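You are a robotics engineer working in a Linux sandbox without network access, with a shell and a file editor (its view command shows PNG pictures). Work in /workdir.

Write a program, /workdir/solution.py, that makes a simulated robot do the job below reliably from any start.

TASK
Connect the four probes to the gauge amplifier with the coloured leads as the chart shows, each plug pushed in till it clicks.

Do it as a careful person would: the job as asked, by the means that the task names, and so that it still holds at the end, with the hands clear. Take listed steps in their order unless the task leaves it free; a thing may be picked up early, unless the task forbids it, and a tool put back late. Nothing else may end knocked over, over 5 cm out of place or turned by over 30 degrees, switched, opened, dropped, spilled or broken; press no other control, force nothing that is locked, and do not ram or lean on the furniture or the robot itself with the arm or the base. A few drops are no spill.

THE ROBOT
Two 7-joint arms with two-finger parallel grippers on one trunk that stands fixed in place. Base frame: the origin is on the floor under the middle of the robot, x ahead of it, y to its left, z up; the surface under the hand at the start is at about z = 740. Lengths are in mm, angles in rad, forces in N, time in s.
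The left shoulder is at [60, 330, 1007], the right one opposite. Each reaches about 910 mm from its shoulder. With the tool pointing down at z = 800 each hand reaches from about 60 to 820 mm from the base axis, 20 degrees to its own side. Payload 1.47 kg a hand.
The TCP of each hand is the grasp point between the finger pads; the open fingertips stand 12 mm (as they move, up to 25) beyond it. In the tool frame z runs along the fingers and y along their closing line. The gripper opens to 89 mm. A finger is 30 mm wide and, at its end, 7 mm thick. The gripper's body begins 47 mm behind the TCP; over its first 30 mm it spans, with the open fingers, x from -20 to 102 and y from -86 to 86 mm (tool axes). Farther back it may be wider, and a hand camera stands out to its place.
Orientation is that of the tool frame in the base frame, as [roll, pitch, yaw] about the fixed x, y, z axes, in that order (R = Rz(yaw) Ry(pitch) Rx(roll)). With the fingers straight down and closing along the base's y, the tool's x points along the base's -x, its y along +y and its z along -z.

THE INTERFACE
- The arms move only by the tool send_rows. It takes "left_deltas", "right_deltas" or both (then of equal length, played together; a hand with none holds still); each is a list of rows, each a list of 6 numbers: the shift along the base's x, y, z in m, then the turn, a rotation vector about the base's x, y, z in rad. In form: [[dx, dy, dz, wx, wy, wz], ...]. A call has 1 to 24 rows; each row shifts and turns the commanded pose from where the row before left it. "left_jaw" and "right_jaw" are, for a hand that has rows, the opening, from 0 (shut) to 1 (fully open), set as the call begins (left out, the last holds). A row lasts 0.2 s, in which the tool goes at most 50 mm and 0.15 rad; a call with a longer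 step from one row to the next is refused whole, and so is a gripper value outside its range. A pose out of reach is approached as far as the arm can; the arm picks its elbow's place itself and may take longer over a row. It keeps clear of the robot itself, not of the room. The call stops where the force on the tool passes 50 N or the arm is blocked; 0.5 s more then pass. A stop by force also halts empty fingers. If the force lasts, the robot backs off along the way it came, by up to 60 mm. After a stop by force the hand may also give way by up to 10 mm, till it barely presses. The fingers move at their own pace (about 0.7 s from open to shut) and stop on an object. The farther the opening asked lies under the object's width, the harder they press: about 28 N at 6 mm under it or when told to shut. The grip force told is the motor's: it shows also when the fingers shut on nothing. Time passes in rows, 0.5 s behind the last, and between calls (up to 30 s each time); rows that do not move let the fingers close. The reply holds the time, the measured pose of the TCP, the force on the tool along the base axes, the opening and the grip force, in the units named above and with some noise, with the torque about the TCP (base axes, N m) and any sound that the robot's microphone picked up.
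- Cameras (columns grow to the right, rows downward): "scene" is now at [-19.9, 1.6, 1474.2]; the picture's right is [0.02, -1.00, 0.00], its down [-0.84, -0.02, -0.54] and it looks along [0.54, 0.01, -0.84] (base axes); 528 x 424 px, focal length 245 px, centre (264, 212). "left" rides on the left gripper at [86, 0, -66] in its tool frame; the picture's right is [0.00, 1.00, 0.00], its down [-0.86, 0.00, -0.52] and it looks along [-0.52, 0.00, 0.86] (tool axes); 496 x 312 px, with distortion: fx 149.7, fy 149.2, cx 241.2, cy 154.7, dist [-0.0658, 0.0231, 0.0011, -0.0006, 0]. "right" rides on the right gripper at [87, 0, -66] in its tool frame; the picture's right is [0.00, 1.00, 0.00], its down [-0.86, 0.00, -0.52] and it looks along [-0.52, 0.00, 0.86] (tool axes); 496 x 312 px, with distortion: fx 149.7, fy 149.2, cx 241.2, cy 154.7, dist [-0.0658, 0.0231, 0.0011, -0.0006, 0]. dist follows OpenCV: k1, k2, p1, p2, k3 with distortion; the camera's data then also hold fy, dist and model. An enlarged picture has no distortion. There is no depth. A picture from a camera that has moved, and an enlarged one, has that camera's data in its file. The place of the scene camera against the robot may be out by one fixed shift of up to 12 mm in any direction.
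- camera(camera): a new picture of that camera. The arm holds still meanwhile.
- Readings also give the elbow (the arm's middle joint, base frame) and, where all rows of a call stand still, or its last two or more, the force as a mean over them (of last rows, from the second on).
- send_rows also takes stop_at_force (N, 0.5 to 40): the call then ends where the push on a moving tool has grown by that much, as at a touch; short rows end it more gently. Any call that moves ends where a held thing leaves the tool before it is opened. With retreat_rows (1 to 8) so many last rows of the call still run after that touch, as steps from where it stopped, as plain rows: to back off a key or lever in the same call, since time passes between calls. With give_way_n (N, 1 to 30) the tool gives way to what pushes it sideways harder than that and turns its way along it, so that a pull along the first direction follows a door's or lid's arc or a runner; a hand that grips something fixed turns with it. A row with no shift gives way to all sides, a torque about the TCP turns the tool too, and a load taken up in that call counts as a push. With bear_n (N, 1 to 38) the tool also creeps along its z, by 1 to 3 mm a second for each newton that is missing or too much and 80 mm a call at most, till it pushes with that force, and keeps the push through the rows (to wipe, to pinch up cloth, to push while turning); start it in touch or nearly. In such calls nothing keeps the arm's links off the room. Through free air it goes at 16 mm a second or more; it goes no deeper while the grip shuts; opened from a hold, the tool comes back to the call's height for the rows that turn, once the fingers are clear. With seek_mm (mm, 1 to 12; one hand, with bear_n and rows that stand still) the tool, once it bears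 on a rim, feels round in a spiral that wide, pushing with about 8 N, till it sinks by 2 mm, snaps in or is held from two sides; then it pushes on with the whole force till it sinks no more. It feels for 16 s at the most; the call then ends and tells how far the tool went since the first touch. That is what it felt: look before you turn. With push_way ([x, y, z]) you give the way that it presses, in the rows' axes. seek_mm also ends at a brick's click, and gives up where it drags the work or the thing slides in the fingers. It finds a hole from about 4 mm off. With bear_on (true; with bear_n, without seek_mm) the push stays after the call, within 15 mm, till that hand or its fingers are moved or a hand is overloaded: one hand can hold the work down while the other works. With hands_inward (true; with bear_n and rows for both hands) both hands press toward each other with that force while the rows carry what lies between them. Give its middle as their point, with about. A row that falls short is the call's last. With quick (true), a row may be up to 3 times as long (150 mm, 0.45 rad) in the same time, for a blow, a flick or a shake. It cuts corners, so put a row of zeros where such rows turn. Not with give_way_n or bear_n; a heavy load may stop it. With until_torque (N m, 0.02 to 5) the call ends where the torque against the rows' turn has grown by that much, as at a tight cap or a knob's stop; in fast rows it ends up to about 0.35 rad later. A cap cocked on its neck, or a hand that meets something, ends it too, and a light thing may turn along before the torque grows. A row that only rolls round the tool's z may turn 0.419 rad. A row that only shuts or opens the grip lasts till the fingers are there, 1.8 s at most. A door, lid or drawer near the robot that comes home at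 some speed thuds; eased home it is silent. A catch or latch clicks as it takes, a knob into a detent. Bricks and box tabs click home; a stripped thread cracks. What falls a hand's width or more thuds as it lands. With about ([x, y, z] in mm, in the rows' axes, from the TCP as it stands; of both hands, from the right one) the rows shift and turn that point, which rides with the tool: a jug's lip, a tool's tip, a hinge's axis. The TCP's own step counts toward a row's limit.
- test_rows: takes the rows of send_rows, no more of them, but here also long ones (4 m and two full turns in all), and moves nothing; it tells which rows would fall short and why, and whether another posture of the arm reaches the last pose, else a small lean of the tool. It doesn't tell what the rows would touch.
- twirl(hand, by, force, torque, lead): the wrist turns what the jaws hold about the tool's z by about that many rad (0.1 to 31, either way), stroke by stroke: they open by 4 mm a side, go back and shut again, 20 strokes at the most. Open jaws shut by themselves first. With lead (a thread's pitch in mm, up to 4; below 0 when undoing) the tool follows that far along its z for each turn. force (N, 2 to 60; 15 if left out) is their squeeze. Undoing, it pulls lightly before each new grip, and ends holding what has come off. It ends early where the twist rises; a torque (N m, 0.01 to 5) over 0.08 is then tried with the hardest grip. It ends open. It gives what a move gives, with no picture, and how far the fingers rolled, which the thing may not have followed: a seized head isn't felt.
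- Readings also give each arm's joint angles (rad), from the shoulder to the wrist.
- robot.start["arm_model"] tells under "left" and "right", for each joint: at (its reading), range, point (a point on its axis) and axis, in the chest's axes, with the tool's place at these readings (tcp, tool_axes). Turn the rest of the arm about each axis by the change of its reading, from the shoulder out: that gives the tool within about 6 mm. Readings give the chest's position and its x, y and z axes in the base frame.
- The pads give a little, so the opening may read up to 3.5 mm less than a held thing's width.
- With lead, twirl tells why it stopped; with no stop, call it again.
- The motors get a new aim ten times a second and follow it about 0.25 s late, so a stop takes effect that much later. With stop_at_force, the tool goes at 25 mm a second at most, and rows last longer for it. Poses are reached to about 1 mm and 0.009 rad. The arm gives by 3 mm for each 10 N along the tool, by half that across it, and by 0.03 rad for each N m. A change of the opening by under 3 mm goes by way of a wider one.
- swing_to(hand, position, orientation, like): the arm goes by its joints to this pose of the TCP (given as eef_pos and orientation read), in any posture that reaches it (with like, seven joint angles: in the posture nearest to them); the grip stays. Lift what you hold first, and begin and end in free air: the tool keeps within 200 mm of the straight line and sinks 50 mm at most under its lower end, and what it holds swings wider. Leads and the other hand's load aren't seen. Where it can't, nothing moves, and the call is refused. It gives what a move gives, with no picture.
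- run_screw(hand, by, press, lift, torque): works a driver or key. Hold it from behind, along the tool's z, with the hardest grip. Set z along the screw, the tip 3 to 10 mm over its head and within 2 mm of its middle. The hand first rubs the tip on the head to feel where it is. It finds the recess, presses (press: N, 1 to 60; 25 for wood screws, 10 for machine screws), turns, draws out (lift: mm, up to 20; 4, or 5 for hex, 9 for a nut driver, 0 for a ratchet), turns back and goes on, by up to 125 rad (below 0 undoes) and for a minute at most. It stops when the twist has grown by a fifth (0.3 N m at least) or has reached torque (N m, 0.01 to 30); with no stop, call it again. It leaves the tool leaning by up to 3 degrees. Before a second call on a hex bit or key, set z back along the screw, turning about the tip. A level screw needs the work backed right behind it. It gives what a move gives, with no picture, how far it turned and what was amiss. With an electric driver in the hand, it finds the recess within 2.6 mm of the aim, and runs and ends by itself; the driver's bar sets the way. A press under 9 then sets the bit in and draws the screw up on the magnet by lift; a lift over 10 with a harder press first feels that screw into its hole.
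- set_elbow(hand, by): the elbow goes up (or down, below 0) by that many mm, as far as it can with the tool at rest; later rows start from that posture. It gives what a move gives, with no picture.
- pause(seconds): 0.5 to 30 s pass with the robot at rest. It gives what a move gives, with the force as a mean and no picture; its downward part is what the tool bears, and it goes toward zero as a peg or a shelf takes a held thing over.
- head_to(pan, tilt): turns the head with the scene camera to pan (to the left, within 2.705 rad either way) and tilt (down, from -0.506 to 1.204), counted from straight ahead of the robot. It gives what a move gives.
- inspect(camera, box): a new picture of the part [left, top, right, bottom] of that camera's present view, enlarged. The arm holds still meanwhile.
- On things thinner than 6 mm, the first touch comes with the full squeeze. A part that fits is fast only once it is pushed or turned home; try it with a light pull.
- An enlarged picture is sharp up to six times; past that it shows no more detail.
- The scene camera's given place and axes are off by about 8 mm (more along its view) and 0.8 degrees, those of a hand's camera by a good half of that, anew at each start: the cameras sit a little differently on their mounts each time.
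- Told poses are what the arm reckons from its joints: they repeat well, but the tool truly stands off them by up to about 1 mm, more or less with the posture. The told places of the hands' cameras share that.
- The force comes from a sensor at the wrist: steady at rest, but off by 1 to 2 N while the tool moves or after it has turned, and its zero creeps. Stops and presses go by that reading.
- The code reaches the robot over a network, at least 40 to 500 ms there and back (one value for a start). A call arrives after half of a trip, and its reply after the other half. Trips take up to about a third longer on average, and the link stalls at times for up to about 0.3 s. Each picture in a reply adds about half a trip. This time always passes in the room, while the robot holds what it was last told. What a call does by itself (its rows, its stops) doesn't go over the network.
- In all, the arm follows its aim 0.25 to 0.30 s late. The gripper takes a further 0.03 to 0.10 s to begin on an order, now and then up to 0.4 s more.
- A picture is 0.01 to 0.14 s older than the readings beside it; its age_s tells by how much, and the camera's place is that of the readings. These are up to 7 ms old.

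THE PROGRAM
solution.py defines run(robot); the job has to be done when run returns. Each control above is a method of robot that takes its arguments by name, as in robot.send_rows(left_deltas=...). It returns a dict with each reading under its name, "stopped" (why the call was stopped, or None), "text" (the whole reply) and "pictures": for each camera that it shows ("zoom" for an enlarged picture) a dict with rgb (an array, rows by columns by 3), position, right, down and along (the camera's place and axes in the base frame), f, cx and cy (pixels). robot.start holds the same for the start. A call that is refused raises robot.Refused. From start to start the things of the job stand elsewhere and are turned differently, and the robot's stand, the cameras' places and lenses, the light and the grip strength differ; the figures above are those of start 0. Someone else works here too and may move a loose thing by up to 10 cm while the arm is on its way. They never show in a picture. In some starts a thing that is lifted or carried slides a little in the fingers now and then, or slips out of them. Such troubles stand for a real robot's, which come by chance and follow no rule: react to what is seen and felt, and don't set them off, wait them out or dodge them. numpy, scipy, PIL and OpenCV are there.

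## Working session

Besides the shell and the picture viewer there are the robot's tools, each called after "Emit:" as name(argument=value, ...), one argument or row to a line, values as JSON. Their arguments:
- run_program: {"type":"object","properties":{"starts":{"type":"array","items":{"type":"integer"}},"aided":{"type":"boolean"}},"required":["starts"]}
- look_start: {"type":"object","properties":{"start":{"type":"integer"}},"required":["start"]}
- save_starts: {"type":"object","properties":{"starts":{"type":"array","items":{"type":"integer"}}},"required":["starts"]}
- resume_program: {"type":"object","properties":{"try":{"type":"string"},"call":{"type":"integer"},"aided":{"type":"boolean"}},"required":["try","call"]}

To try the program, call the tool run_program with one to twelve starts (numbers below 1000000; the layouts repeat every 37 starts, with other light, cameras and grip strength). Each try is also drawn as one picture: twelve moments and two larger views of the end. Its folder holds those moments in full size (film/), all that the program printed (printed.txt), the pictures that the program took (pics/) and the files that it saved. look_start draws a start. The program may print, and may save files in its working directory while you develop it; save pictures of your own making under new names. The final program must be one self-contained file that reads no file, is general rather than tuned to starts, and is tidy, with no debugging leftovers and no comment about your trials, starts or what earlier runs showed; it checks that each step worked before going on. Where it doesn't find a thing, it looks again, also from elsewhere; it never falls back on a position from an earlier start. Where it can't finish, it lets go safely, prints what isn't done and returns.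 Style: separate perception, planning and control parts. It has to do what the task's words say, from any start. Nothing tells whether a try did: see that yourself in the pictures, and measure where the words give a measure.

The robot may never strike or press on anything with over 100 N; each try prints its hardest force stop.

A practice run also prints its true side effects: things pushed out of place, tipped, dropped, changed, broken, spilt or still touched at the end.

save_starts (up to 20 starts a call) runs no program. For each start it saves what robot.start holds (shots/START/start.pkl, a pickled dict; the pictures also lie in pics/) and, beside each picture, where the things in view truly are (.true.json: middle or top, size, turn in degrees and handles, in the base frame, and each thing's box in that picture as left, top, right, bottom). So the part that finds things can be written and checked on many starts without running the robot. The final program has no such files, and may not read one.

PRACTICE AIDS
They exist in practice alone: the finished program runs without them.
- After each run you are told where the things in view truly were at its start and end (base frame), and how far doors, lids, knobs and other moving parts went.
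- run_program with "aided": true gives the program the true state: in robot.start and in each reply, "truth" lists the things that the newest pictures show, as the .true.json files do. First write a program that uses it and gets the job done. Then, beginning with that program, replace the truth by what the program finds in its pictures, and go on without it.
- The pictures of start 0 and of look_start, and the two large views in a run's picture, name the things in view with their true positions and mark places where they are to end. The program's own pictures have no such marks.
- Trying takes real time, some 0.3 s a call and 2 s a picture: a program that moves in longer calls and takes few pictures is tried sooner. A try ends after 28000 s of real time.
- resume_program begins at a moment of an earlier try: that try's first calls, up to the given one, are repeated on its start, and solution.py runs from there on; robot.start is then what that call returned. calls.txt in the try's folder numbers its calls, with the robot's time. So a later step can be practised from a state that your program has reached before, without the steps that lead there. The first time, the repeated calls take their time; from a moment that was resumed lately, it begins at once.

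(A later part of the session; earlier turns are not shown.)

View /workdir/pics/grid0.png

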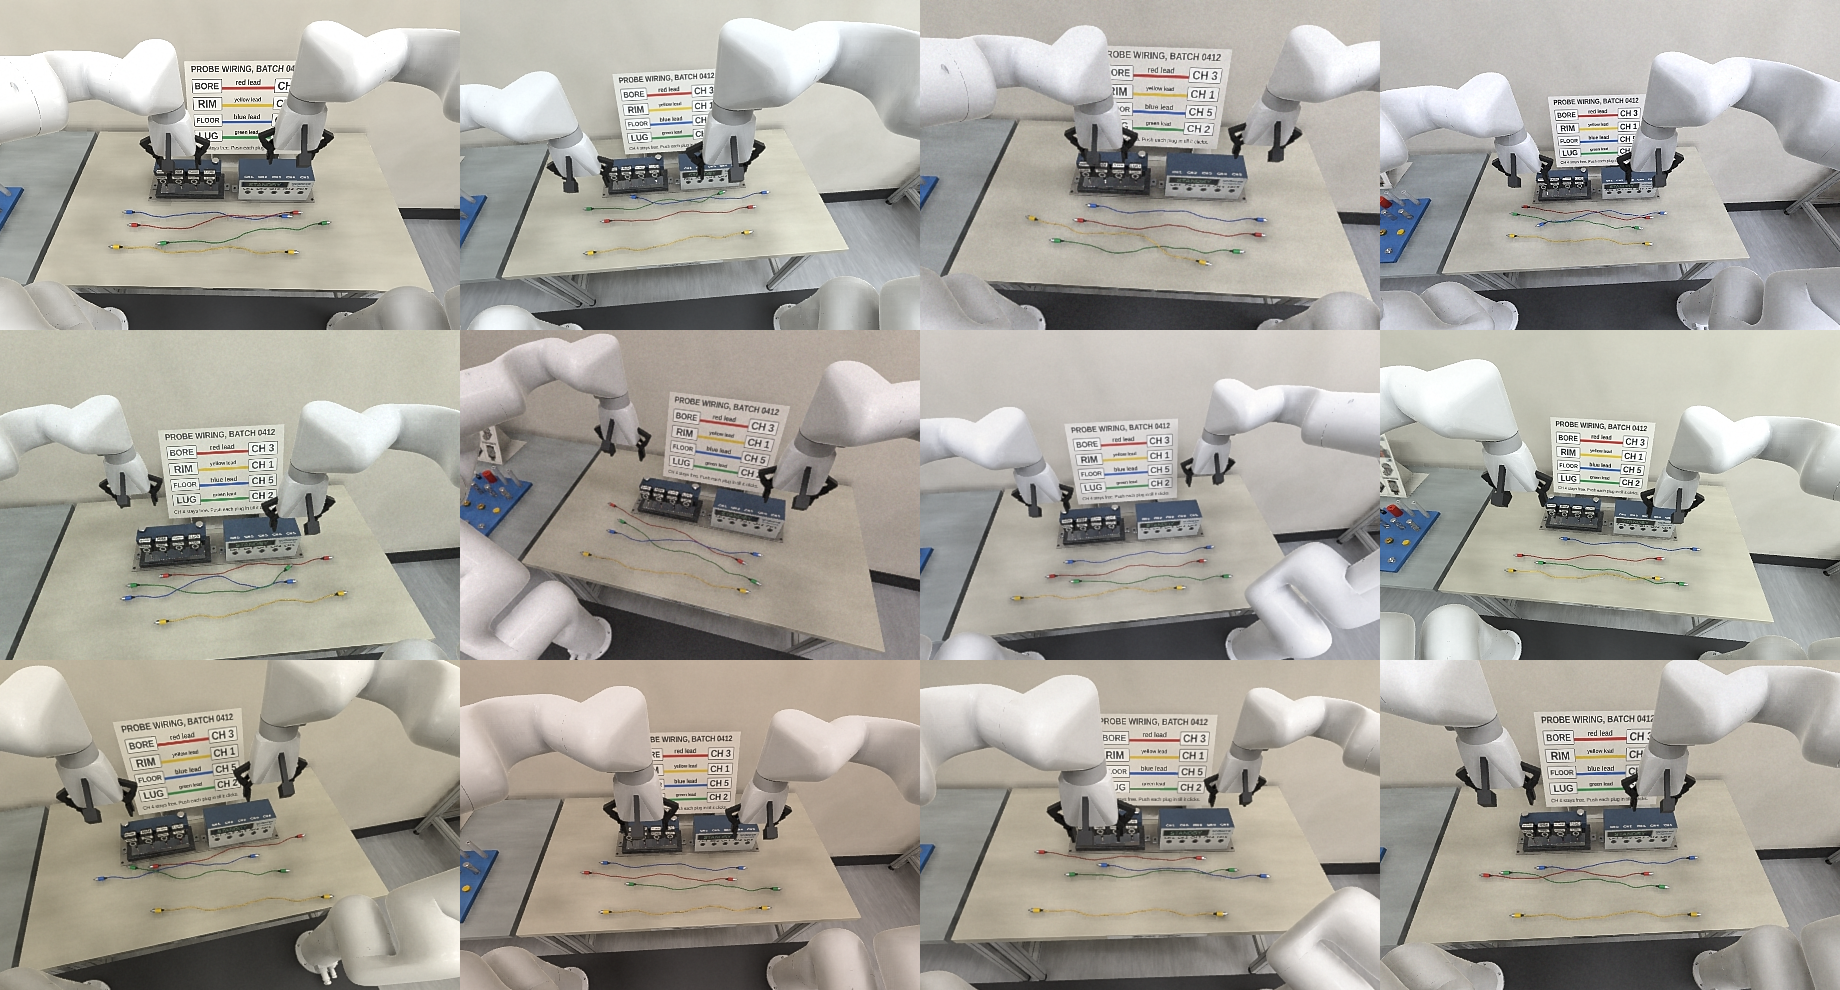

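View /workdir/pics/grid1.png

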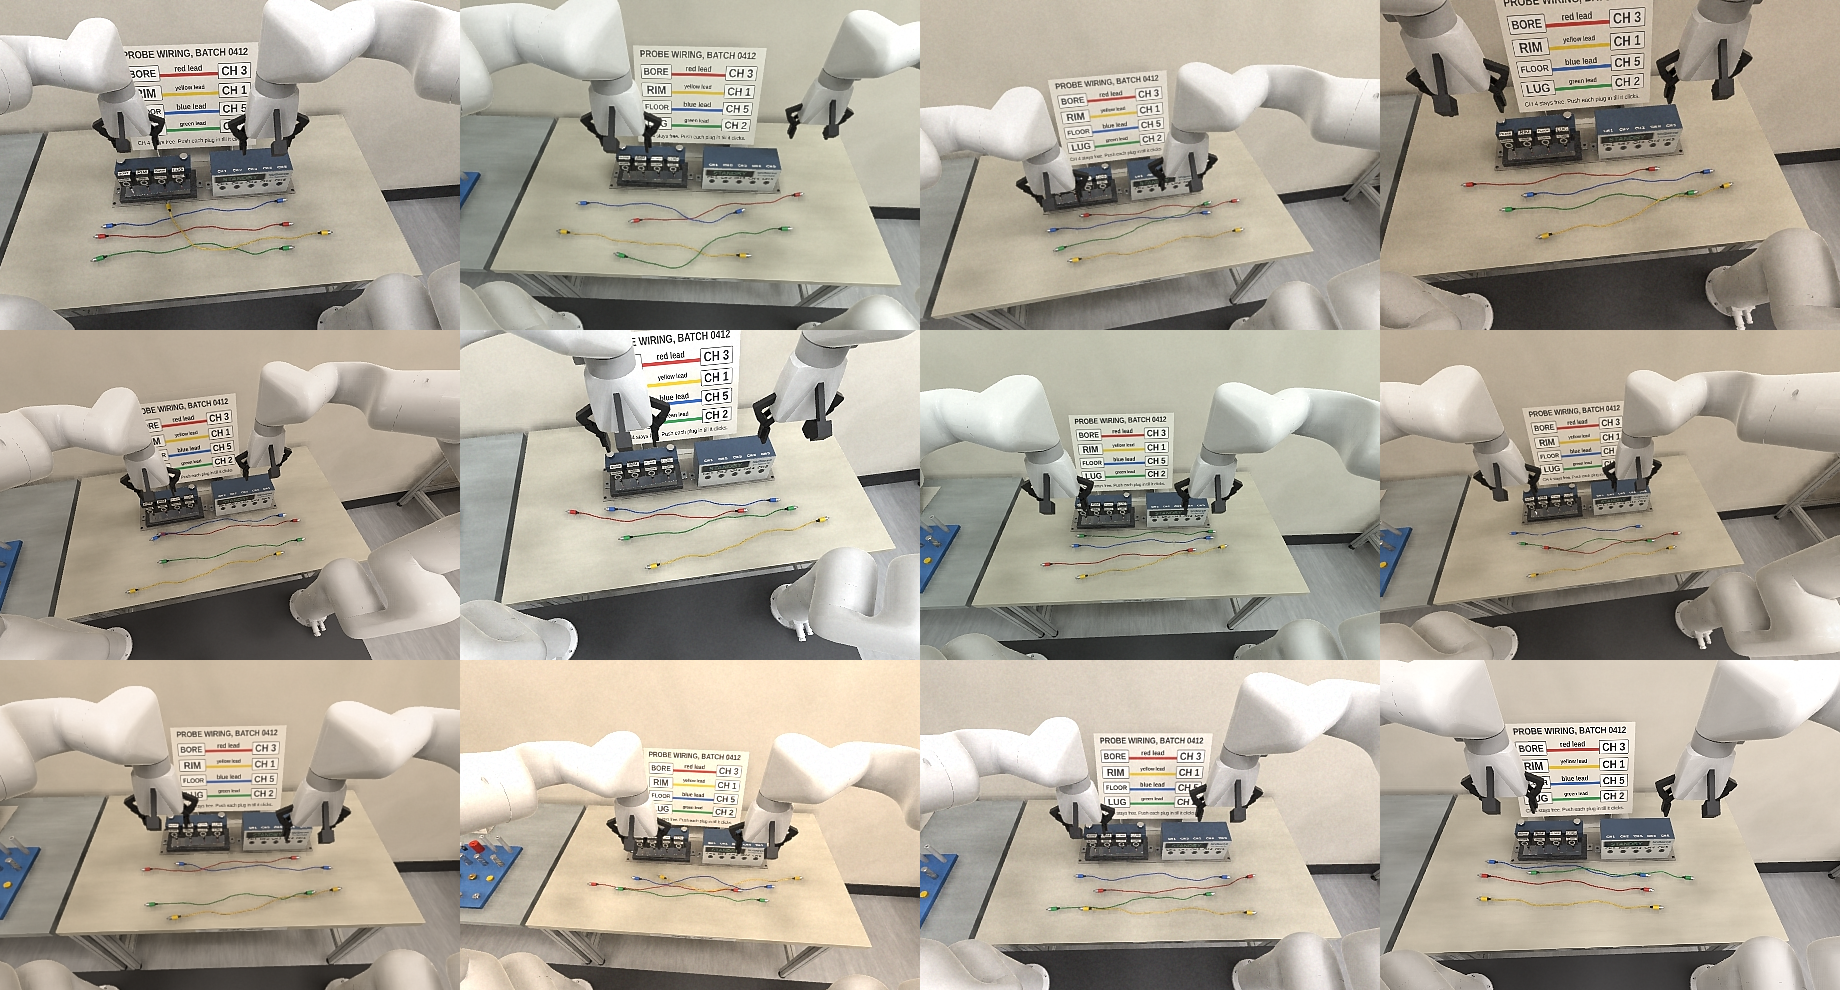

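```bash
cd /workdir; cat > solution.py <<'E'
import numpy as np, pickle
from scipy.spatial.transform import Rotation as Rot
def run(robot):
    s=robot.start
    def rows(h,p):
        d=np.array(p)-np.array(s[h+'_eef_pos'])
        return [list(d/1000/10)+[0,0,0]]*10
    r=robot.send_rows(left_deltas=rows('left',[350,400,1000]),right_deltas=rows('right',[350,-400,1000]))
    print(r['text'], list(r['pictures']), [k for k in r])
    r=robot.head_to(pan=0,tilt=0.85)
    print(r['text'], list(r['pictures']))
    r=robot.camera(camera='scene')
    print(r['text'], list(r['pictures']))
    p=r['pictures']['scene']
    def proj(P):
        d=np.array(P)-p['position']; z=d@p['along']
        return p['cx']+p['f']*d@p['right']/z, p['cy']+p['f']*d@p['down']/z
    out=[]
    for P,w in (([600,-130,780],45),([600,130,780],45),([600,0,780],90),([760,-60,900],75),([392,324,747],20),([392,324,747],44)):
        u,v=proj(P)
        r=robot.inspect(camera='scene',box=[int(u-w),int(v-w*.8),int(u+w),int(v+w*.8)])
        print(r['text'], {a:(b if a!='rgb' else b.shape) for a,b in r['pictures']['zoom'].items()})
        print(r.get('truth'))
E
```

```text
(no output)
```

Emit:
run_program(
  starts=[0],
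  aided=true,
)

```text
start 0: the program ran to its end; ended at 6 s after 9 calls; force stops 0; side effects: none; picture: runs/004_start0/film.png
truly, at the start (base frame, mm): red lead middle [415.0, 41.0, 745.0]; red plug middle [392.0, 324.0, 747.0], turned 179.0 degrees; red plug middle [451.0, -241.0, 747.0], turned 1.0 degrees; yellow lead middle [305.0, 79.0, 742.0]; yellow plug middle [310.0, 365.0, 747.0], turned 3.0 degrees; yellow plug middle [301.0, -207.0, 747.0], turned 3.0 degrees; blue lead middle [438.0, 76.0, 742.0]; blue plug middle [444.0, 354.0, 747.0], turned 178.0 degrees; blue plug middle [435.0, -202.0, 747.0], turned 0.0 degrees; green lead middle [363.0, -60.0, 743.0]; green plug middle [325.0, 215.0, 747.0], turned -172.0 degrees; green plug middle [410.0, -333.0, 747.0], turned 11.0 degrees; wiring chart middle [765.0, -63.0, 908.0], turned -89.0 degrees
truly, at the end (base frame, mm): red lead middle [415.0, 41.0, 745.0]; red plug middle [392.0, 324.0, 747.0], turned 179.0 degrees; red plug middle [451.0, -241.0, 747.0], turned 1.0 degrees; yellow lead middle [305.0, 79.0, 742.0]; yellow plug middle [310.0, 365.0, 747.0], turned 3.0 degrees; yellow plug middle [301.0, -207.0, 747.0], turned 3.0 degrees; blue lead middle [438.0, 76.0, 742.0]; blue plug middle [444.0, 354.0, 747.0], turned 178.0 degrees; blue plug middle [435.0, -202.0, 747.0], turned 0.0 degrees; green lead middle [363.0, -60.0, 743.0]; green plug middle [325.0, 215.0, 747.0], turned -172.0 degrees; green plug middle [410.0, -333.0, 747.0], turned 11.0 degrees
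[407.0, -311.0, 747.0], [328.0, 193.0, 747.0]], 'top_z': 747.0}, {'name': 'green plug', 'centre': [325.0, 215.0, 747.0], 'size': [14.0, 14.0, 48.0], 'yaw': -172.0, 'tilt': 90, 'foot_top_z': [739.0, 755.0]}, {'name': 'green plug', 'centre': [410.0, -333.0, 747.0], 'size': [14.0, 14.0, 48.0], 'yaw': 11.0, 'tilt': 90, 'foot_top_z': [739.0, 755.0]}]
6.00 times; it has an f, cx and cy of its own {'position': array([-9.100e+00,  2.000e-01,  1.487e+03]), 'right': array([ 0.0017, -1.    ,  0.    ]), 'down': array([-0.7518, -0.0013, -0.6594]), 'along': array([ 0.6594,  0.0011, -0.7518]), 'f': 1470.4, 'cx': 846.0, 'cy': -118.0, 'age_s': 0.115, 'rgb': (424, 528, 3)}
[{'name': 'red lead', 'centre': [415.0, 41.0, 745.0], 'corners': [[392.0, 302.0, 747.0], [451.0, -220.0, 747.0], [451.0, -220.0, 747.0], [392.0, 302.0, 747.0]], 'top_z': 750.0}, {'name': 'red plug', 'centre': [392.0, 324.0, 747.0], 'size': [14.0, 14.0, 48.0], 'yaw': 179.0, 'tilt': 90, 'foot_top_z': [739.0, 755.0]}, {'name': 'red plug', 'centre': [451.0, -241.0, 747.0], 'size': [14.0, 14.0, 48.0], 'yaw': 1.0, 'tilt': 90, 'foot_top_z': [738.0, 756.0]}, {'name': 'yellow lead', 'centre': [305.0, 79.0, 742.0], 'corners': [[309.0, 343.0, 747.0], [301.0, -185.0, 747.0], [301.0, -185.0, 747.0], [309.0, 343.0, 747.0]], 'top_z': 747.0}, {'name': 'yellow plug', 'centre': [310.0, 365.0, 747.0], 'size': [14.0, 14.0, 48.0], 'yaw': 3.0, 'tilt': 90, 'foot_top_z': [740.0, 754.0]}, {'name': 'yellow plug', 'centre': [301.0, -207.0, 747.0], 'size': [14.0, 14.0, 48.0], 'yaw': 3.0, 'tilt': 90, 'foot_top_z': [740.0, 754.0]}, {'name': 'blue lead', 'centre': [438.0, 76.0, 742.0], 'corners': [[444.0, 332.0, 747.0], [435.0, -180.0, 747.0], [435.0, -180.0, 747.0], [444.0, 332.0, 747.0]], 'top_z': 747.0}, {'name': 'blue plug', 'centre': [444.0, 354.0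, 747.0], 'size': [14.0, 14.0, 48.0], 'yaw': 178.0, 'tilt': 90, 'foot_top_z': [739.0, 755.0]}, {'name': 'blue plug', 'centre': [435.0, -202.0, 747.0], 'size': [14.0, 14.0, 48.0], 'yaw': 0.0, 'tilt': 90, 'foot_top_z': [739.0, 755.0]}, {'name': 'green lead', 'centre': [363.0, -60.0, 743.0], 'corners': [[328.0, 193.0, 747.0], [407.0, -311.0, 747.0], [407.0, -311.0, 747.0], [328.0, 193.0, 747.0]], 'top_z': 747.0}, {'name': 'green plug', 'centre': [325.0, 215.0, 747.0], 'size': [14.0, 14.0, 48.0], 'yaw': -172.0, 'tilt': 90, 'foot_top_z': [739.0, 755.0]}, {'name': 'green plug', 'centre': [410.0, -333.0, 747.0], 'size': [14.0, 14.0, 48.0], 'yaw': 11.0, 'tilt': 90, 'foot_top_z': [739.0, 755.0]}]
```

```bash
cd /workdir/runs/004_start0; ls . pics; cut -c1-700 printed.txt | grep -v "^\[{"; cat calls.txt | cut -c1-200; python3 -c "
import cv2,glob,numpy as np
f=sorted(glob.glob('pics/*zoom*.png'));print(f)
i=[cv2.resize(cv2.imread(x),(528,424)) for x in f]
cv2.imwrite('/workdir/pics/z.png',np.vstack([np.hstack(i[:3]),np.hstack(i[3:6])]))"
```

```text
.:
calls.txt
film
film.png
pics
printed.txt
solution.py

pics:
000_left.json
000_left.png
000_right.json
000_right.png
000_scene.json
000_scene.png
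003_scene.json
003_scene.png
004_zoom.json
004_zoom.png
005_zoom.json
005_zoom.png
006_zoom.json
006_zoom.png
007_zoom.json
007_zoom.png
008_zoom.json
008_zoom.png
009_zoom.json
009_zoom.png
t: 2.8
left_eef_pos: [349.9, 400.4, 999.6]
left_orientation: [-3.142, 0.0, 3.142]
left_wrist_force: [0.0, -0.1, 0.1]
left_torque: [0.02, 0.0, 0.0]
left_finger_gap: 89.0
left_grip_force: 0.1
left_joint angles: [0.583, -0.798, -0.625, 2.473, -0.44, 1.381, -2.937]
left_elbow: [-73.9, 454.9, 1242.1]
right_eef_pos: [350.1, -400.0, 999.7]
right_orientation: [3.14, 0.0, 3.142]
right_wrist_force: [0.5, 0.2, 0.1]
right_torque: [-0.03, 0.07, 0.02]
right_finger_gap: 89.0
right_grip_force: 0.0
right_joint angles: [0.925, -1.025, -0.801, 2.442, -0.66, 1.555, -2.698]
right_elbow: [-48.8, -536.9, 1191.0]
left joints allow a turn about the tool's z of: [1.047, -6.283]
right joints allow a turn about the tool's z of: [6.283, -1.047]
chest position: [0.1, -0.1, 1007.0]
chest axes: [[1.0, 0.0, 0.0], [0.0, 1.0, 0.0], [0.0, 0.0, 1.0]]
head pan, tilt: [0.019, 0.997] [] ['stopped', 'text', 't', 'left_eef_pos', 'left_orientation', 'left_wrist_force', 'left_torque', 'left_finger_gap', 'left_grip_force', 'left_joint angles', 'left_elbow', 'right_eef_pos', 'right_orientation', 'right_wrist_force', 'right_torque', 'right_finger_gap', 'right_grip_force', 'right_joint angles', 'right_elbow', "left joints allow a turn about the tool's z of", "right joints allow a turn about the tool's z of", 'chest position', 'chest axes', 'head pan, tilt', 'truth', 'pictures']
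t: 4.1
left_eef_pos: [350.0, 400.1, 999.7]
left_orientation: [3.14, 0.0, 3.142]
left_wrist_force: [-0.1, -0.1, -0.1]
left_torque: [0.02, -0.02, 0.0]
left_finger_gap: 89.0
left_grip_force: 0.0
left_joint angles: [0.583, -0.796, -0.623, 2.473, -0.44, 1.381, -2.936]
left_elbow: [-72.9, 453.9, 1242.0]
right_eef_pos: [350.3, -399.7, 999.9]
right_orientation: [3.141, 0.0, 3.142]
right_wrist_force: [0.1, 0.2, 0.3]
right_torque: [-0.02, 0.01, 0.01]
right_finger_gap: 89.0
right_grip_force: 0.2
right_joint angles: [0.925, -1.023, -0.801, 2.442, -0.66, 1.555, -2.698]
right_elbow: [-48.8, -536.9, 1191.0]
chest position: [0.1, -0.1, 1007.0]
chest axes: [[1.0, 0.0, 0.0], [0.0, 1.0, 0.0], [0.0, 0.0, 1.0]]
head pan, tilt: [0.002, 0.852] []
taken ['scene']
5.87 times; it has an f, cx and cy of its own {'position': array([-9.100e+00,  2.000e-01,  1.487e+03]), 'right': array([ 0.0017, -1.    ,  0.    ]), 'down': array([-0.7518, -0.0013, -0.6594]), 'along': array([ 0.6594,  0.0011, -0.7518]), 'f': 1437.7, 'cx': 64.5, 'cy': 200.3, 'age_s': 0.109, 'rgb': (424, 528, 3)}
5.87 times; it has an f, cx and cy of its own {'position': array([-9.100e+00,  2.000e-01,  1.487e+03]), 'right': array([ 0.0017, -1.    ,  0.    ]), 'down': array([-0.7518, -0.0013, -0.6594]), 'along': array([ 0.6594,  0.0011, -0.7518]), 'f': 1437.7, 'cx': 463.5, 'cy': 200.3, 'age_s': 0.113, 'rgb': (424, 528, 3)}
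2.93 times; it has an f, cx and cy of its own {'position': array([-9.100e+00,  2.000e-01,  1.487e+03]), 'right': array([ 0.0017, -1.    ,  0.    ]), 'down': array([-0.7518, -0.0013, -0.6594]), 'along': array([ 0.6594,  0.0011, -0.7518]), 'f': 718.9, 'cx': 264.0, 'cy': 206.1, 'age_s': 0.105, 'rgb': (424, 528, 3)}
3.52 times; it has an f, cx and cy of its own {'position': array([-9.100e+00,  2.000e-01,  1.487e+03]), 'right': array([ 0.0017, -1.    ,  0.    ]), 'down': array([-0.7518, -0.0013, -0.6594]), 'along': array([ 0.6594,  0.0011, -0.7518]), 'f': 862.6, 'cx': 211.2, 'cy': 388.0, 'age_s': 0.096, 'rgb': (424, 528, 3)}
13.20 times; it has an f, cx and cy of its own {'position': array([-9.100e+00,  2.000e-01,  1.487e+03]), 'right': array([ 0.0017, -1.    ,  0.    ]), 'down': array([-0.7518, -0.0013, -0.6594]), 'along': array([ 0.6594,  0.0011, -0.7518]), 'f': 3234.9, 'cx': 1544.4, 'cy': -514.0, 'age_s': 0.11, 'rgb': (424, 528, 3)}
6.00 times; it has an f, cx and cy of its own {'position': array([-9.100e+00,  2.000e-01,  1.487e+03]), 'right': array([ 0.0017, -1.    ,  0.    ]), 'down': array([-0.7518, -0.0013, -0.6594]), 'along': array([ 0.6594,  0.0011, -0.7518]), 'f': 1470.4, 'cx': 846.0, 'cy': -118.0, 'age_s': 0.115, 'rgb': (424, 528, 3)}
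1 2.8 s send_rows
2 4.1 s head_to
3 4.3 s camera
4 4.6 s inspect
5 4.8 s inspect
6 5.1 s inspect
7 5.4 s inspect
8 5.7 s inspect
9 6.0 s inspect
['pics/004_zoom.png', 'pics/005_zoom.png', 'pics/006_zoom.png', 'pics/007_zoom.png', 'pics/008_zoom.png', 'pics/009_zoom.png']
```

View /workdir/pics/z.png

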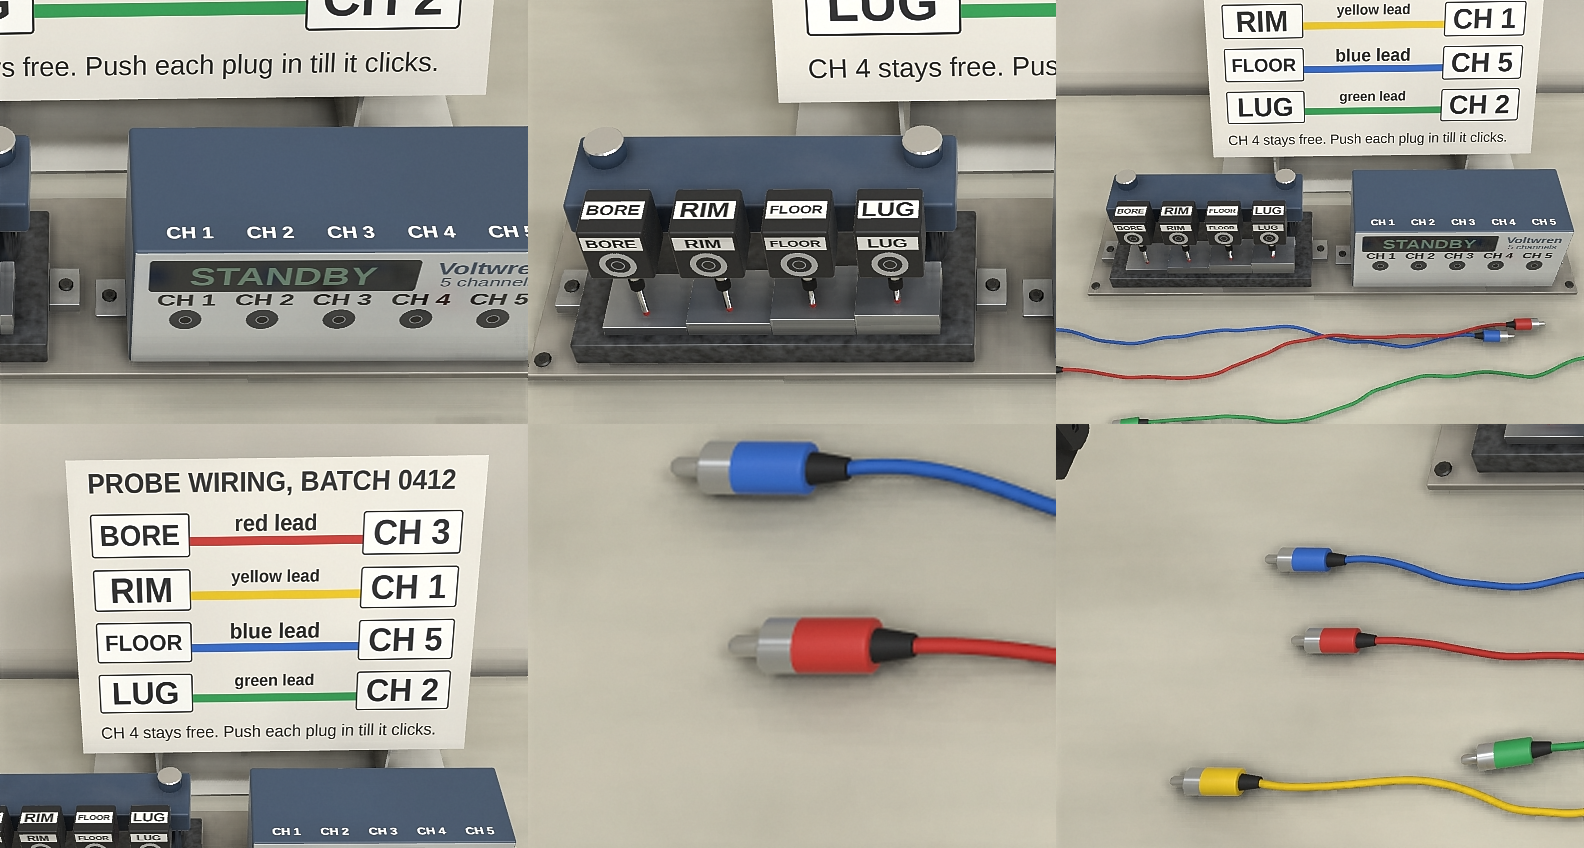

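```bash
mkdir -p /workdir/dev; cd /workdir; cat > dev/lib.py <<'E'
import numpy as np, pickle, cv2
from scipy.spatial.transform import Rotation as Rot
DOWN=np.diag([-1.,1,-1])
def ori(yaw=0,lean=0,roll=0):
    return Rot.from_euler('z',yaw,degrees=True).as_matrix()@Rot.from_euler('x',roll,degrees=True).as_matrix()@Rot.from_euler('y',-lean,degrees=True).as_matrix()@DOWN
class B:
    def __init__(s,robot):
        s.r=robot; s.st=dict(robot.start); s.log=[]
    def up(s,r):
        s.st.update(r); return r
    def pose(s,h):
        return np.array(s.st[h+'_eef_pos'],float),Rot.from_euler('xyz',s.st[h+'_orientation']).as_matrix()
    def rows(s,h,p,R,n=None,v=40,w=0.14):
        p0,R0=s.pose(h)
        d=np.array(p,float)-p0; rv=Rot.from_matrix(R@R0.T).as_rotvec() if R is not None else np.zeros(3)
        k=max(1,int(np.ceil(np.linalg.norm(d)/v)),int(np.ceil(np.linalg.norm(rv)/w)))
        if n: k=n
        k=min(k,24)
        return [[float(x) for x in np.r_[d/1000/k,rv/k]]]*k
    def go(s,h,p,R=None,jaw=None,v=40,**kw):
        kw[h+'_deltas']=s.rows(h,p,R,v=v)
        if jaw is not None: kw[h+'_jaw']=jaw/89
        r=s.up(s.r.send_rows(**kw)); s.say(h,r,p); return r
    def rel(s,h,d,n=1,jaw=None,**kw):
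        kw[h+'_deltas']=[[float(x)/1000/n for x in d]+[0,0,0]]*n
        if jaw is not None: kw[h+'_jaw']=jaw/89
        r=s.up(s.r.send_rows(**kw)); s.say(h,r,d); return r
    def say(s,h,r,p=None):
        known=('left','right','chest','head','t:')
        print(r['t'],h,np.round(p,1),'->',r[h+'_eef_pos'],r[h+'_orientation'],'F',r[h+'_wrist_force'],'T',r[h+'_torque'],'gap',r[h+'_finger_gap'],r[h+'_grip_force'],r['stopped'],[l for l in r['text'].split('\n') if not l.startswith(known)])
    def cam(s,c,tag=''):
        r=s.r.camera(camera=c); p=r['pictures'][c]; s.last=p
        s.log.append(dict(p,cam=c,tag=tag,pose=s.pose(c) if c!='scene' else None,truth=r.get('truth'))); return r
    def zoom(s,c,box,tag=''):
        r=s.r.inspect(camera=c,box=[int(b) for b in box]); p=r['pictures']['zoom']
        s.log.append(dict(p,cam=c,tag=tag,box=box,pose=s.pose(c) if c!='scene' else None,truth=r.get('truth'))); return r
    def save(s):
        pickle.dump(s.log,open('log.pkl','wb'))
E
cat > dev/e1.py <<'E'
def run(robot):
    b=B(robot)
    b.go('right',[400,-300,950],ori(),jaw=30)
    for h,y,z in (('left',100,850),('right',-165,810)):
        for p,R in (([430,y,z],ori()),([430,y+60,z],ori(-20)),([430,y-60,z],ori(20)),([450,y,z+70],ori(0,25)),([380,y,z],ori())):
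            b.go(h,p,R,jaw=30)
            if p[1]==y and p[0]==430: b.cam(h)
            r=b.zoom(h,[141,150,341,276])
            print(r['text'], {a:(v if a!='rgb' else v.shape) for a,v in r['pictures']['zoom'].items()}, list(r))
        if h=='left': b.go(h,[392,324,830],ori(90))
    b.cam('left')
    b.zoom('left',[141,100,341,226])
    b.save()
E
cat dev/lib.py dev/e1.py > solution.py
```

```text
(no output)
```

Emit:
run_program(
  starts=[0],
  aided=true,
)

```text
start 0: the program ran to its end; ended at 25 s after 26 calls; force stops 0; side effects: none; picture: runs/005_start0/film.png
truly, at the start (base frame, mm): red lead middle [415.0, 41.0, 745.0]; red plug middle [392.0, 324.0, 747.0], turned 179.0 degrees; red plug middle [451.0, -241.0, 747.0], turned 1.0 degrees; yellow lead middle [305.0, 79.0, 742.0]; yellow plug middle [310.0, 365.0, 747.0], turned 3.0 degrees; yellow plug middle [301.0, -207.0, 747.0], turned 3.0 degrees; blue lead middle [438.0, 76.0, 742.0]; blue plug middle [444.0, 354.0, 747.0], turned 178.0 degrees; blue plug middle [435.0, -202.0, 747.0], turned 0.0 degrees; green lead middle [363.0, -60.0, 743.0]; green plug middle [325.0, 215.0, 747.0], turned -172.0 degrees; green plug middle [410.0, -333.0, 747.0], turned 11.0 degrees; wiring chart middle [765.0, -63.0, 908.0], turned -89.0 degrees
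truly, at the end (base frame, mm): red lead middle [415.0, 41.0, 745.0]; red plug middle [392.0, 324.0, 747.0], turned 179.0 degrees; red plug middle [451.0, -241.0, 747.0], turned 1.0 degrees; yellow lead middle [305.0, 79.0, 742.0]; yellow plug middle [310.0, 365.0, 747.0], turned 3.0 degrees; yellow plug middle [301.0, -207.0, 747.0], turned 3.0 degrees; blue lead middle [438.0, 76.0, 742.0]; blue plug middle [444.0, 354.0, 747.0], turned 178.0 degrees; blue plug middle [435.0, -202.0, 747.0], turned 0.0 degrees; green lead middle [363.0, -60.0, 743.0]; green plug middle [325.0, 215.0, 747.0], turned -172.0 degrees; green plug middle [410.0, -333.0, 747.0], turned 11.0 degrees; wiring chart middle [765.0, -63.0, 908.0], turned -89.0 degrees
mes; it has an f, cx and cy of its own {'position': array([ 342.1, -165.3,  875.3]), 'right': array([0.0023, 1.    , 0.0013]), 'down': array([ 0.8558, -0.0027,  0.5174]), 'along': array([ 5.174e-01, -1.000e-04, -8.558e-01]), 'f': 353.1, 'cx': 247.9, 'cy': 11.4, 'age_s': 0.124, 'rgb': (312, 496, 3)} ['stopped', 'text', '2.36 times; it has an f, cx and cy of its own', 'truth', 'pictures']
18.1 right [ 430 -105  810] -> [429.5, -105.0, 809.9] [-3.138, 0.0, 2.794] F [0.2, -0.3, -0.2] T [0.06, 0.01, 0.0] gap 29.4 0.0 None []
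2.36 times; it has an f, cx and cy of its own {'position': array([346.5, -75.4, 875.2]), 'right': array([ 0.3402,  0.9403, -0.0034]), 'down': array([ 0.805 , -0.2894,  0.5179]), 'along': array([ 0.486 , -0.1789, -0.8554]), 'f': 353.1, 'cx': 247.9, 'cy': 11.4, 'age_s': 0.112, 'rgb': (312, 496, 3)} ['stopped', 'text', '2.36 times; it has an f, cx and cy of its own', 'truth', 'pictures']
20.2 right [ 430 -225  810] -> [429.8, -225.2, 809.7] [3.142, 0.002, -2.791] F [0.2, 0.2, 0.7] T [-0.04, 0.05, 0.01] gap 29.4 0.1 None []
2.36 times; it has an f, cx and cy of its own {'position': array([ 346.9, -255.6,  875.4]), 'right': array([-3.429e-01,  9.394e-01, -3.000e-04]), 'down': array([0.8025, 0.2931, 0.5197]), 'along': array([ 0.4883,  0.1779, -0.8544]), 'f': 353.1, 'cx': 247.9, 'cy': 11.4, 'age_s': 0.122, 'rgb': (312, 496, 3)} ['stopped', 'text', '2.36 times; it has an f, cx and cy of its own', 'truth', 'pictures']
22.0 right [ 450 -165  880] -> [450.2, -164.8, 881.1] [3.136, 0.438, 3.14] F [0.6, 0.2, 0.1] T [0.01, 0.06, 0.0] gap 29.4 0.0 None []
2.36 times; it has an f, cx and cy of its own {'position': array([ 341.6, -165.5,  902.7]), 'right': array([-0.0013,  1.    ,  0.0042]), 'down': array([ 0.5552, -0.0027,  0.8317]), 'along': array([ 0.8317,  0.0034, -0.5552]), 'f': 353.1, 'cx': 247.9, 'cy': 11.4, 'age_s': 0.117, 'rgb': (312, 496, 3)} ['stopped', 'text', '2.36 times; it has an f, cx and cy of its own', 'truth', 'pictures']
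23.8 right [ 380 -165  810] -> [379.9, -165.2, 809.2] [-3.135, 0.002, -3.14] F [0.4, -0.1, 0.2] T [0.02, 0.05, 0.01] gap 29.4 0.0 None []
2.36 times; it has an f, cx and cy of its own {'position': array([ 291. , -165.2,  874.6]), 'right': array([-0.0013,  1.    , -0.0067]), 'down': array([0.8548, 0.0046, 0.5189]), 'along': array([ 0.519 , -0.005 , -0.8548]), 'f': 353.1, 'cx': 247.9, 'cy': 11.4, 'age_s': 0.102, 'rgb': (312, 496, 3)} ['stopped', 'text', '2.36 times; it has an f, cx and cy of its own', 'truth', 'pictures']
```

```bash
cd /workdir; cat > dev/sheet.py <<'E'
import cv2,glob,sys,numpy as np,os
def sheet(files,out,cols=3,w=496,h=312):
    ims=[]
    for f in files:
        i=cv2.imread(f) if isinstance(f,str) else f
        k=min(w/i.shape[1],h/i.shape[0]); j=cv2.resize(i,None,fx=k,fy=k,interpolation=cv2.INTER_AREA if k<1 else cv2.INTER_CUBIC)[:h,:w]
        c=np.zeros((h,w,3),np.uint8); c[:j.shape[0],:j.shape[1]]=j
        if isinstance(f,str): cv2.putText(c,os.path.basename(f)[:-4],(3,14),0,0.5,(255,0,255),1)
        ims.append(c)
    while len(ims)%cols: ims.append(np.zeros((h,w,3),np.uint8))
    cv2.imwrite(out,np.vstack([np.hstack(ims[i:i+cols]) for i in range(0,len(ims),cols)]))
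if __name__=='__main__':
    d=sorted(glob.glob('/workdir/runs/'+sys.argv[1]+'*'))[-1]
    a,b=(int(sys.argv[2]),int(sys.argv[3])) if len(sys.argv)>3 else (1,9999)
    fs=[f for f in sorted(glob.glob(d+'/pics/*.png')) if a<=int(os.path.basename(f).split('_')[0])<=b]
    sheet(fs,'/workdir/pics/z.png',cols=int(sys.argv[4]) if len(sys.argv)>4 else (3 if len(fs)<=9 else 4))
E
python3 dev/sheet.py 005; cut -c1-420 runs/005*/printed.txt; ls runs/005*
```

```text
1.8 right [ 400 -300  950] -> [399.2, -300.5, 949.9] [3.14, 0.0, 3.14] F [0.5, -0.2, 0.1] T [0.04, 0.07, 0.0] gap 29.4 0.0 None []
3.3 left [430 100 850] -> [429.8, 100.4, 850.5] [-3.142, -0.002, 3.142] F [0.2, 0.2, -0.4] T [-0.03, 0.02, 0.02] gap 29.4 0.0 None []
2.36 times; it has an f, cx and cy of its own {'position': array([343. , 101.2, 917.1]), 'right': array([ 0.001 ,  1.    , -0.0013]), 'down': array([ 8.562e-01, -2.000e-04,  5.166e-01]), 'along': array([ 0.5166, -0.0016, -0.8562]), 'f': 353.1, 'cx': 247.9, 'cy': 11.4, 'age_s': 0.114, 'rgb': (312, 496, 3)} ['stopped', 'text', '2.36 times; it has an f, cx and cy of its own', 'truth', 'pictures']
5.1 left [430 160 850] -> [430.5, 160.1, 850.0] [-3.138, 0.002, 2.792] F [0.2, -0.2, 0.5] T [0.03, 0.03, 0.0] gap 29.4 0.0 None []
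2.36 times; it has an f, cx and cy of its own {'position': array([348.8, 190.1, 916.6]), 'right': array([ 0.3411,  0.94  , -0.0022]), 'down': array([ 0.804 , -0.2906,  0.5188]), 'along': array([ 0.487 , -0.1788, -0.8549]), 'f': 353.1, 'cx': 247.9, 'cy': 11.4, 'age_s': 0.101, 'rgb': (312, 496, 3)} ['stopped', 'text', '2.36 times; it has an f, cx and cy of its own', 'truth', 'pictures']
7.1 left [430  40 850] -> [429.7, 39.7, 849.3] [3.138, 0.0, -2.791] F [0.1, -0.2, -0.7] T [0.04, -0.01, 0.0] gap 29.4 0.0 None []
2.36 times; it has an f, cx and cy of its own {'position': array([347.5,   9.8, 916. ]), 'right': array([-0.341 ,  0.94  ,  0.0031]), 'down': array([0.8049, 0.2903, 0.5176]), 'along': array([ 0.4856,  0.179 , -0.8557]), 'f': 353.1, 'cx': 247.9, 'cy': 11.4, 'age_s': 0.124, 'rgb': (312, 496, 3)} ['stopped', 'text', '2.36 times; it has an f, cx and cy of its own', 'truth', 'pictures']
8.9 left [450 100 920] -> [449.6, 100.5, 919.9] [3.136, 0.436, 3.14] F [-1.5, 1.1, 0.2] T [-0.15, -0.17, -0.07] gap 29.4 0.1 None []
2.36 times; it has an f, cx and cy of its own {'position': array([343.3, 100.7, 944.5]), 'right': array([1.0e-04, 1.0e+00, 4.3e-03]), 'down': array([ 0.5575, -0.0037,  0.8301]), 'along': array([ 0.8301,  0.0024, -0.5575]), 'f': 353.1, 'cx': 247.9, 'cy': 11.4, 'age_s': 0.122, 'rgb': (312, 496, 3)} ['stopped', 'text', '2.36 times; it has an f, cx and cy of its own', 'truth', 'pictures']
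10.7 left [380 100 850] -> [380.8, 99.5, 850.7] [-3.138, 0.002, -3.14] F [-0.1, 0.4, -0.5] T [-0.05, -0.01, 0.01] gap 29.4 0.0 None []
2.36 times; it has an f, cx and cy of its own {'position': array([294.1,  99.9, 917.3]), 'right': array([-0.001 ,  1.    , -0.0023]), 'down': array([0.8556, 0.002 , 0.5176]), 'along': array([ 0.5177, -0.0015, -0.8556]), 'f': 353.1, 'cx': 247.9, 'cy': 11.4, 'age_s': 0.11, 'rgb': (312, 496, 3)} ['stopped', 'text', '2.36 times; it has an f, cx and cy of its own', 'truth', 'pictures']
14.2 left [392 324 830] -> [391.6, 324.5, 829.5] [-3.14, -0.002, -1.574] F [0.0, 0.1, -1.6] T [-0.01, -0.02, 0.0] gap 29.4 0.1 None []
16.2 right [ 430 -165  810] -> [430.7, -165.1, 809.6] [3.141, -0.002, 3.14] F [0.3, 0.1, 0.1] T [-0.02, 0.04, 0.01] gap 29.4 0.1 None []
2.36 times; it has an f, cx and cy of its own {'position': array([ 342.1, -165.3,  875.3]), 'right': array([0.0023, 1.    , 0.0013]), 'down': array([ 0.8558, -0.0027,  0.5174]), 'along': array([ 5.174e-01, -1.000e-04, -8.558e-01]), 'f': 353.1, 'cx': 247.9, 'cy': 11.4, 'age_s': 0.124, 'rgb': (312, 496, 3)} ['stopped', 'text', '2.36 times; it has an f, cx and cy of its own', 'truth', 'pictures']
18.1 right [ 430 -105  810] -> [429.5, -105.0, 809.9] [-3.138, 0.0, 2.794] F [0.2, -0.3, -0.2] T [0.06, 0.01, 0.0] gap 29.4 0.0 None []
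2.36 times; it has an f, cx and cy of its own {'position': array([346.5, -75.4, 875.2]), 'right': array([ 0.3402,  0.9403, -0.0034]), 'down': array([ 0.805 , -0.2894,  0.5179]), 'along': array([ 0.486 , -0.1789, -0.8554]), 'f': 353.1, 'cx': 247.9, 'cy': 11.4, 'age_s': 0.112, 'rgb': (312, 496, 3)} ['stopped', 'text', '2.36 times; it has an f, cx and cy of its own', 'truth', 'pictures']
20.2 right [ 430 -225  810] -> [429.8, -225.2, 809.7] [3.142, 0.002, -2.791] F [0.2, 0.2, 0.7] T [-0.04, 0.05, 0.01] gap 29.4 0.1 None []
2.36 times; it has an f, cx and cy of its own {'position': array([ 346.9, -255.6,  875.4]), 'right': array([-3.429e-01,  9.394e-01, -3.000e-04]), 'down': array([0.8025, 0.2931, 0.5197]), 'along': array([ 0.4883,  0.1779, -0.8544]), 'f': 353.1, 'cx': 247.9, 'cy': 11.4, 'age_s': 0.122, 'rgb': (312, 496, 3)} ['stopped', 'text', '2.36 times; it has an f, cx and cy of its own', 'truth', 'pictures']
22.0 right [ 450 -165  880] -> [450.2, -164.8, 881.1] [3.136, 0.438, 3.14] F [0.6, 0.2, 0.1] T [0.01, 0.06, 0.0] gap 29.4 0.0 None []
2.36 times; it has an f, cx and cy of its own {'position': array([ 341.6, -165.5,  902.7]), 'right': array([-0.0013,  1.    ,  0.0042]), 'down': array([ 0.5552, -0.0027,  0.8317]), 'along': array([ 0.8317,  0.0034, -0.5552]), 'f': 353.1, 'cx': 247.9, 'cy': 11.4, 'age_s': 0.117, 'rgb': (312, 496, 3)} ['stopped', 'text', '2.36 times; it has an f, cx and cy of its own', 'truth', 'pictures']
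23.8 right [ 380 -165  810] -> [379.9, -165.2, 809.2] [-3.135, 0.002, -3.14] F [0.4, -0.1, 0.2] T [0.02, 0.05, 0.01] gap 29.4 0.0 None []
2.36 times; it has an f, cx and cy of its own {'position': array([ 291. , -165.2,  874.6]), 'right': array([-0.0013,  1.    , -0.0067]), 'down': array([0.8548, 0.0046, 0.5189]), 'along': array([ 0.519 , -0.005 , -0.8548]), 'f': 353.1, 'cx': 247.9, 'cy': 11.4, 'age_s': 0.102, 'rgb': (312, 496, 3)} ['stopped', 'text', '2.36 times; it has an f, cx and cy of its own', 'truth', 'pictures']
calls.txt
film
film.png
log.pkl
pics
printed.txt
solution.py
```

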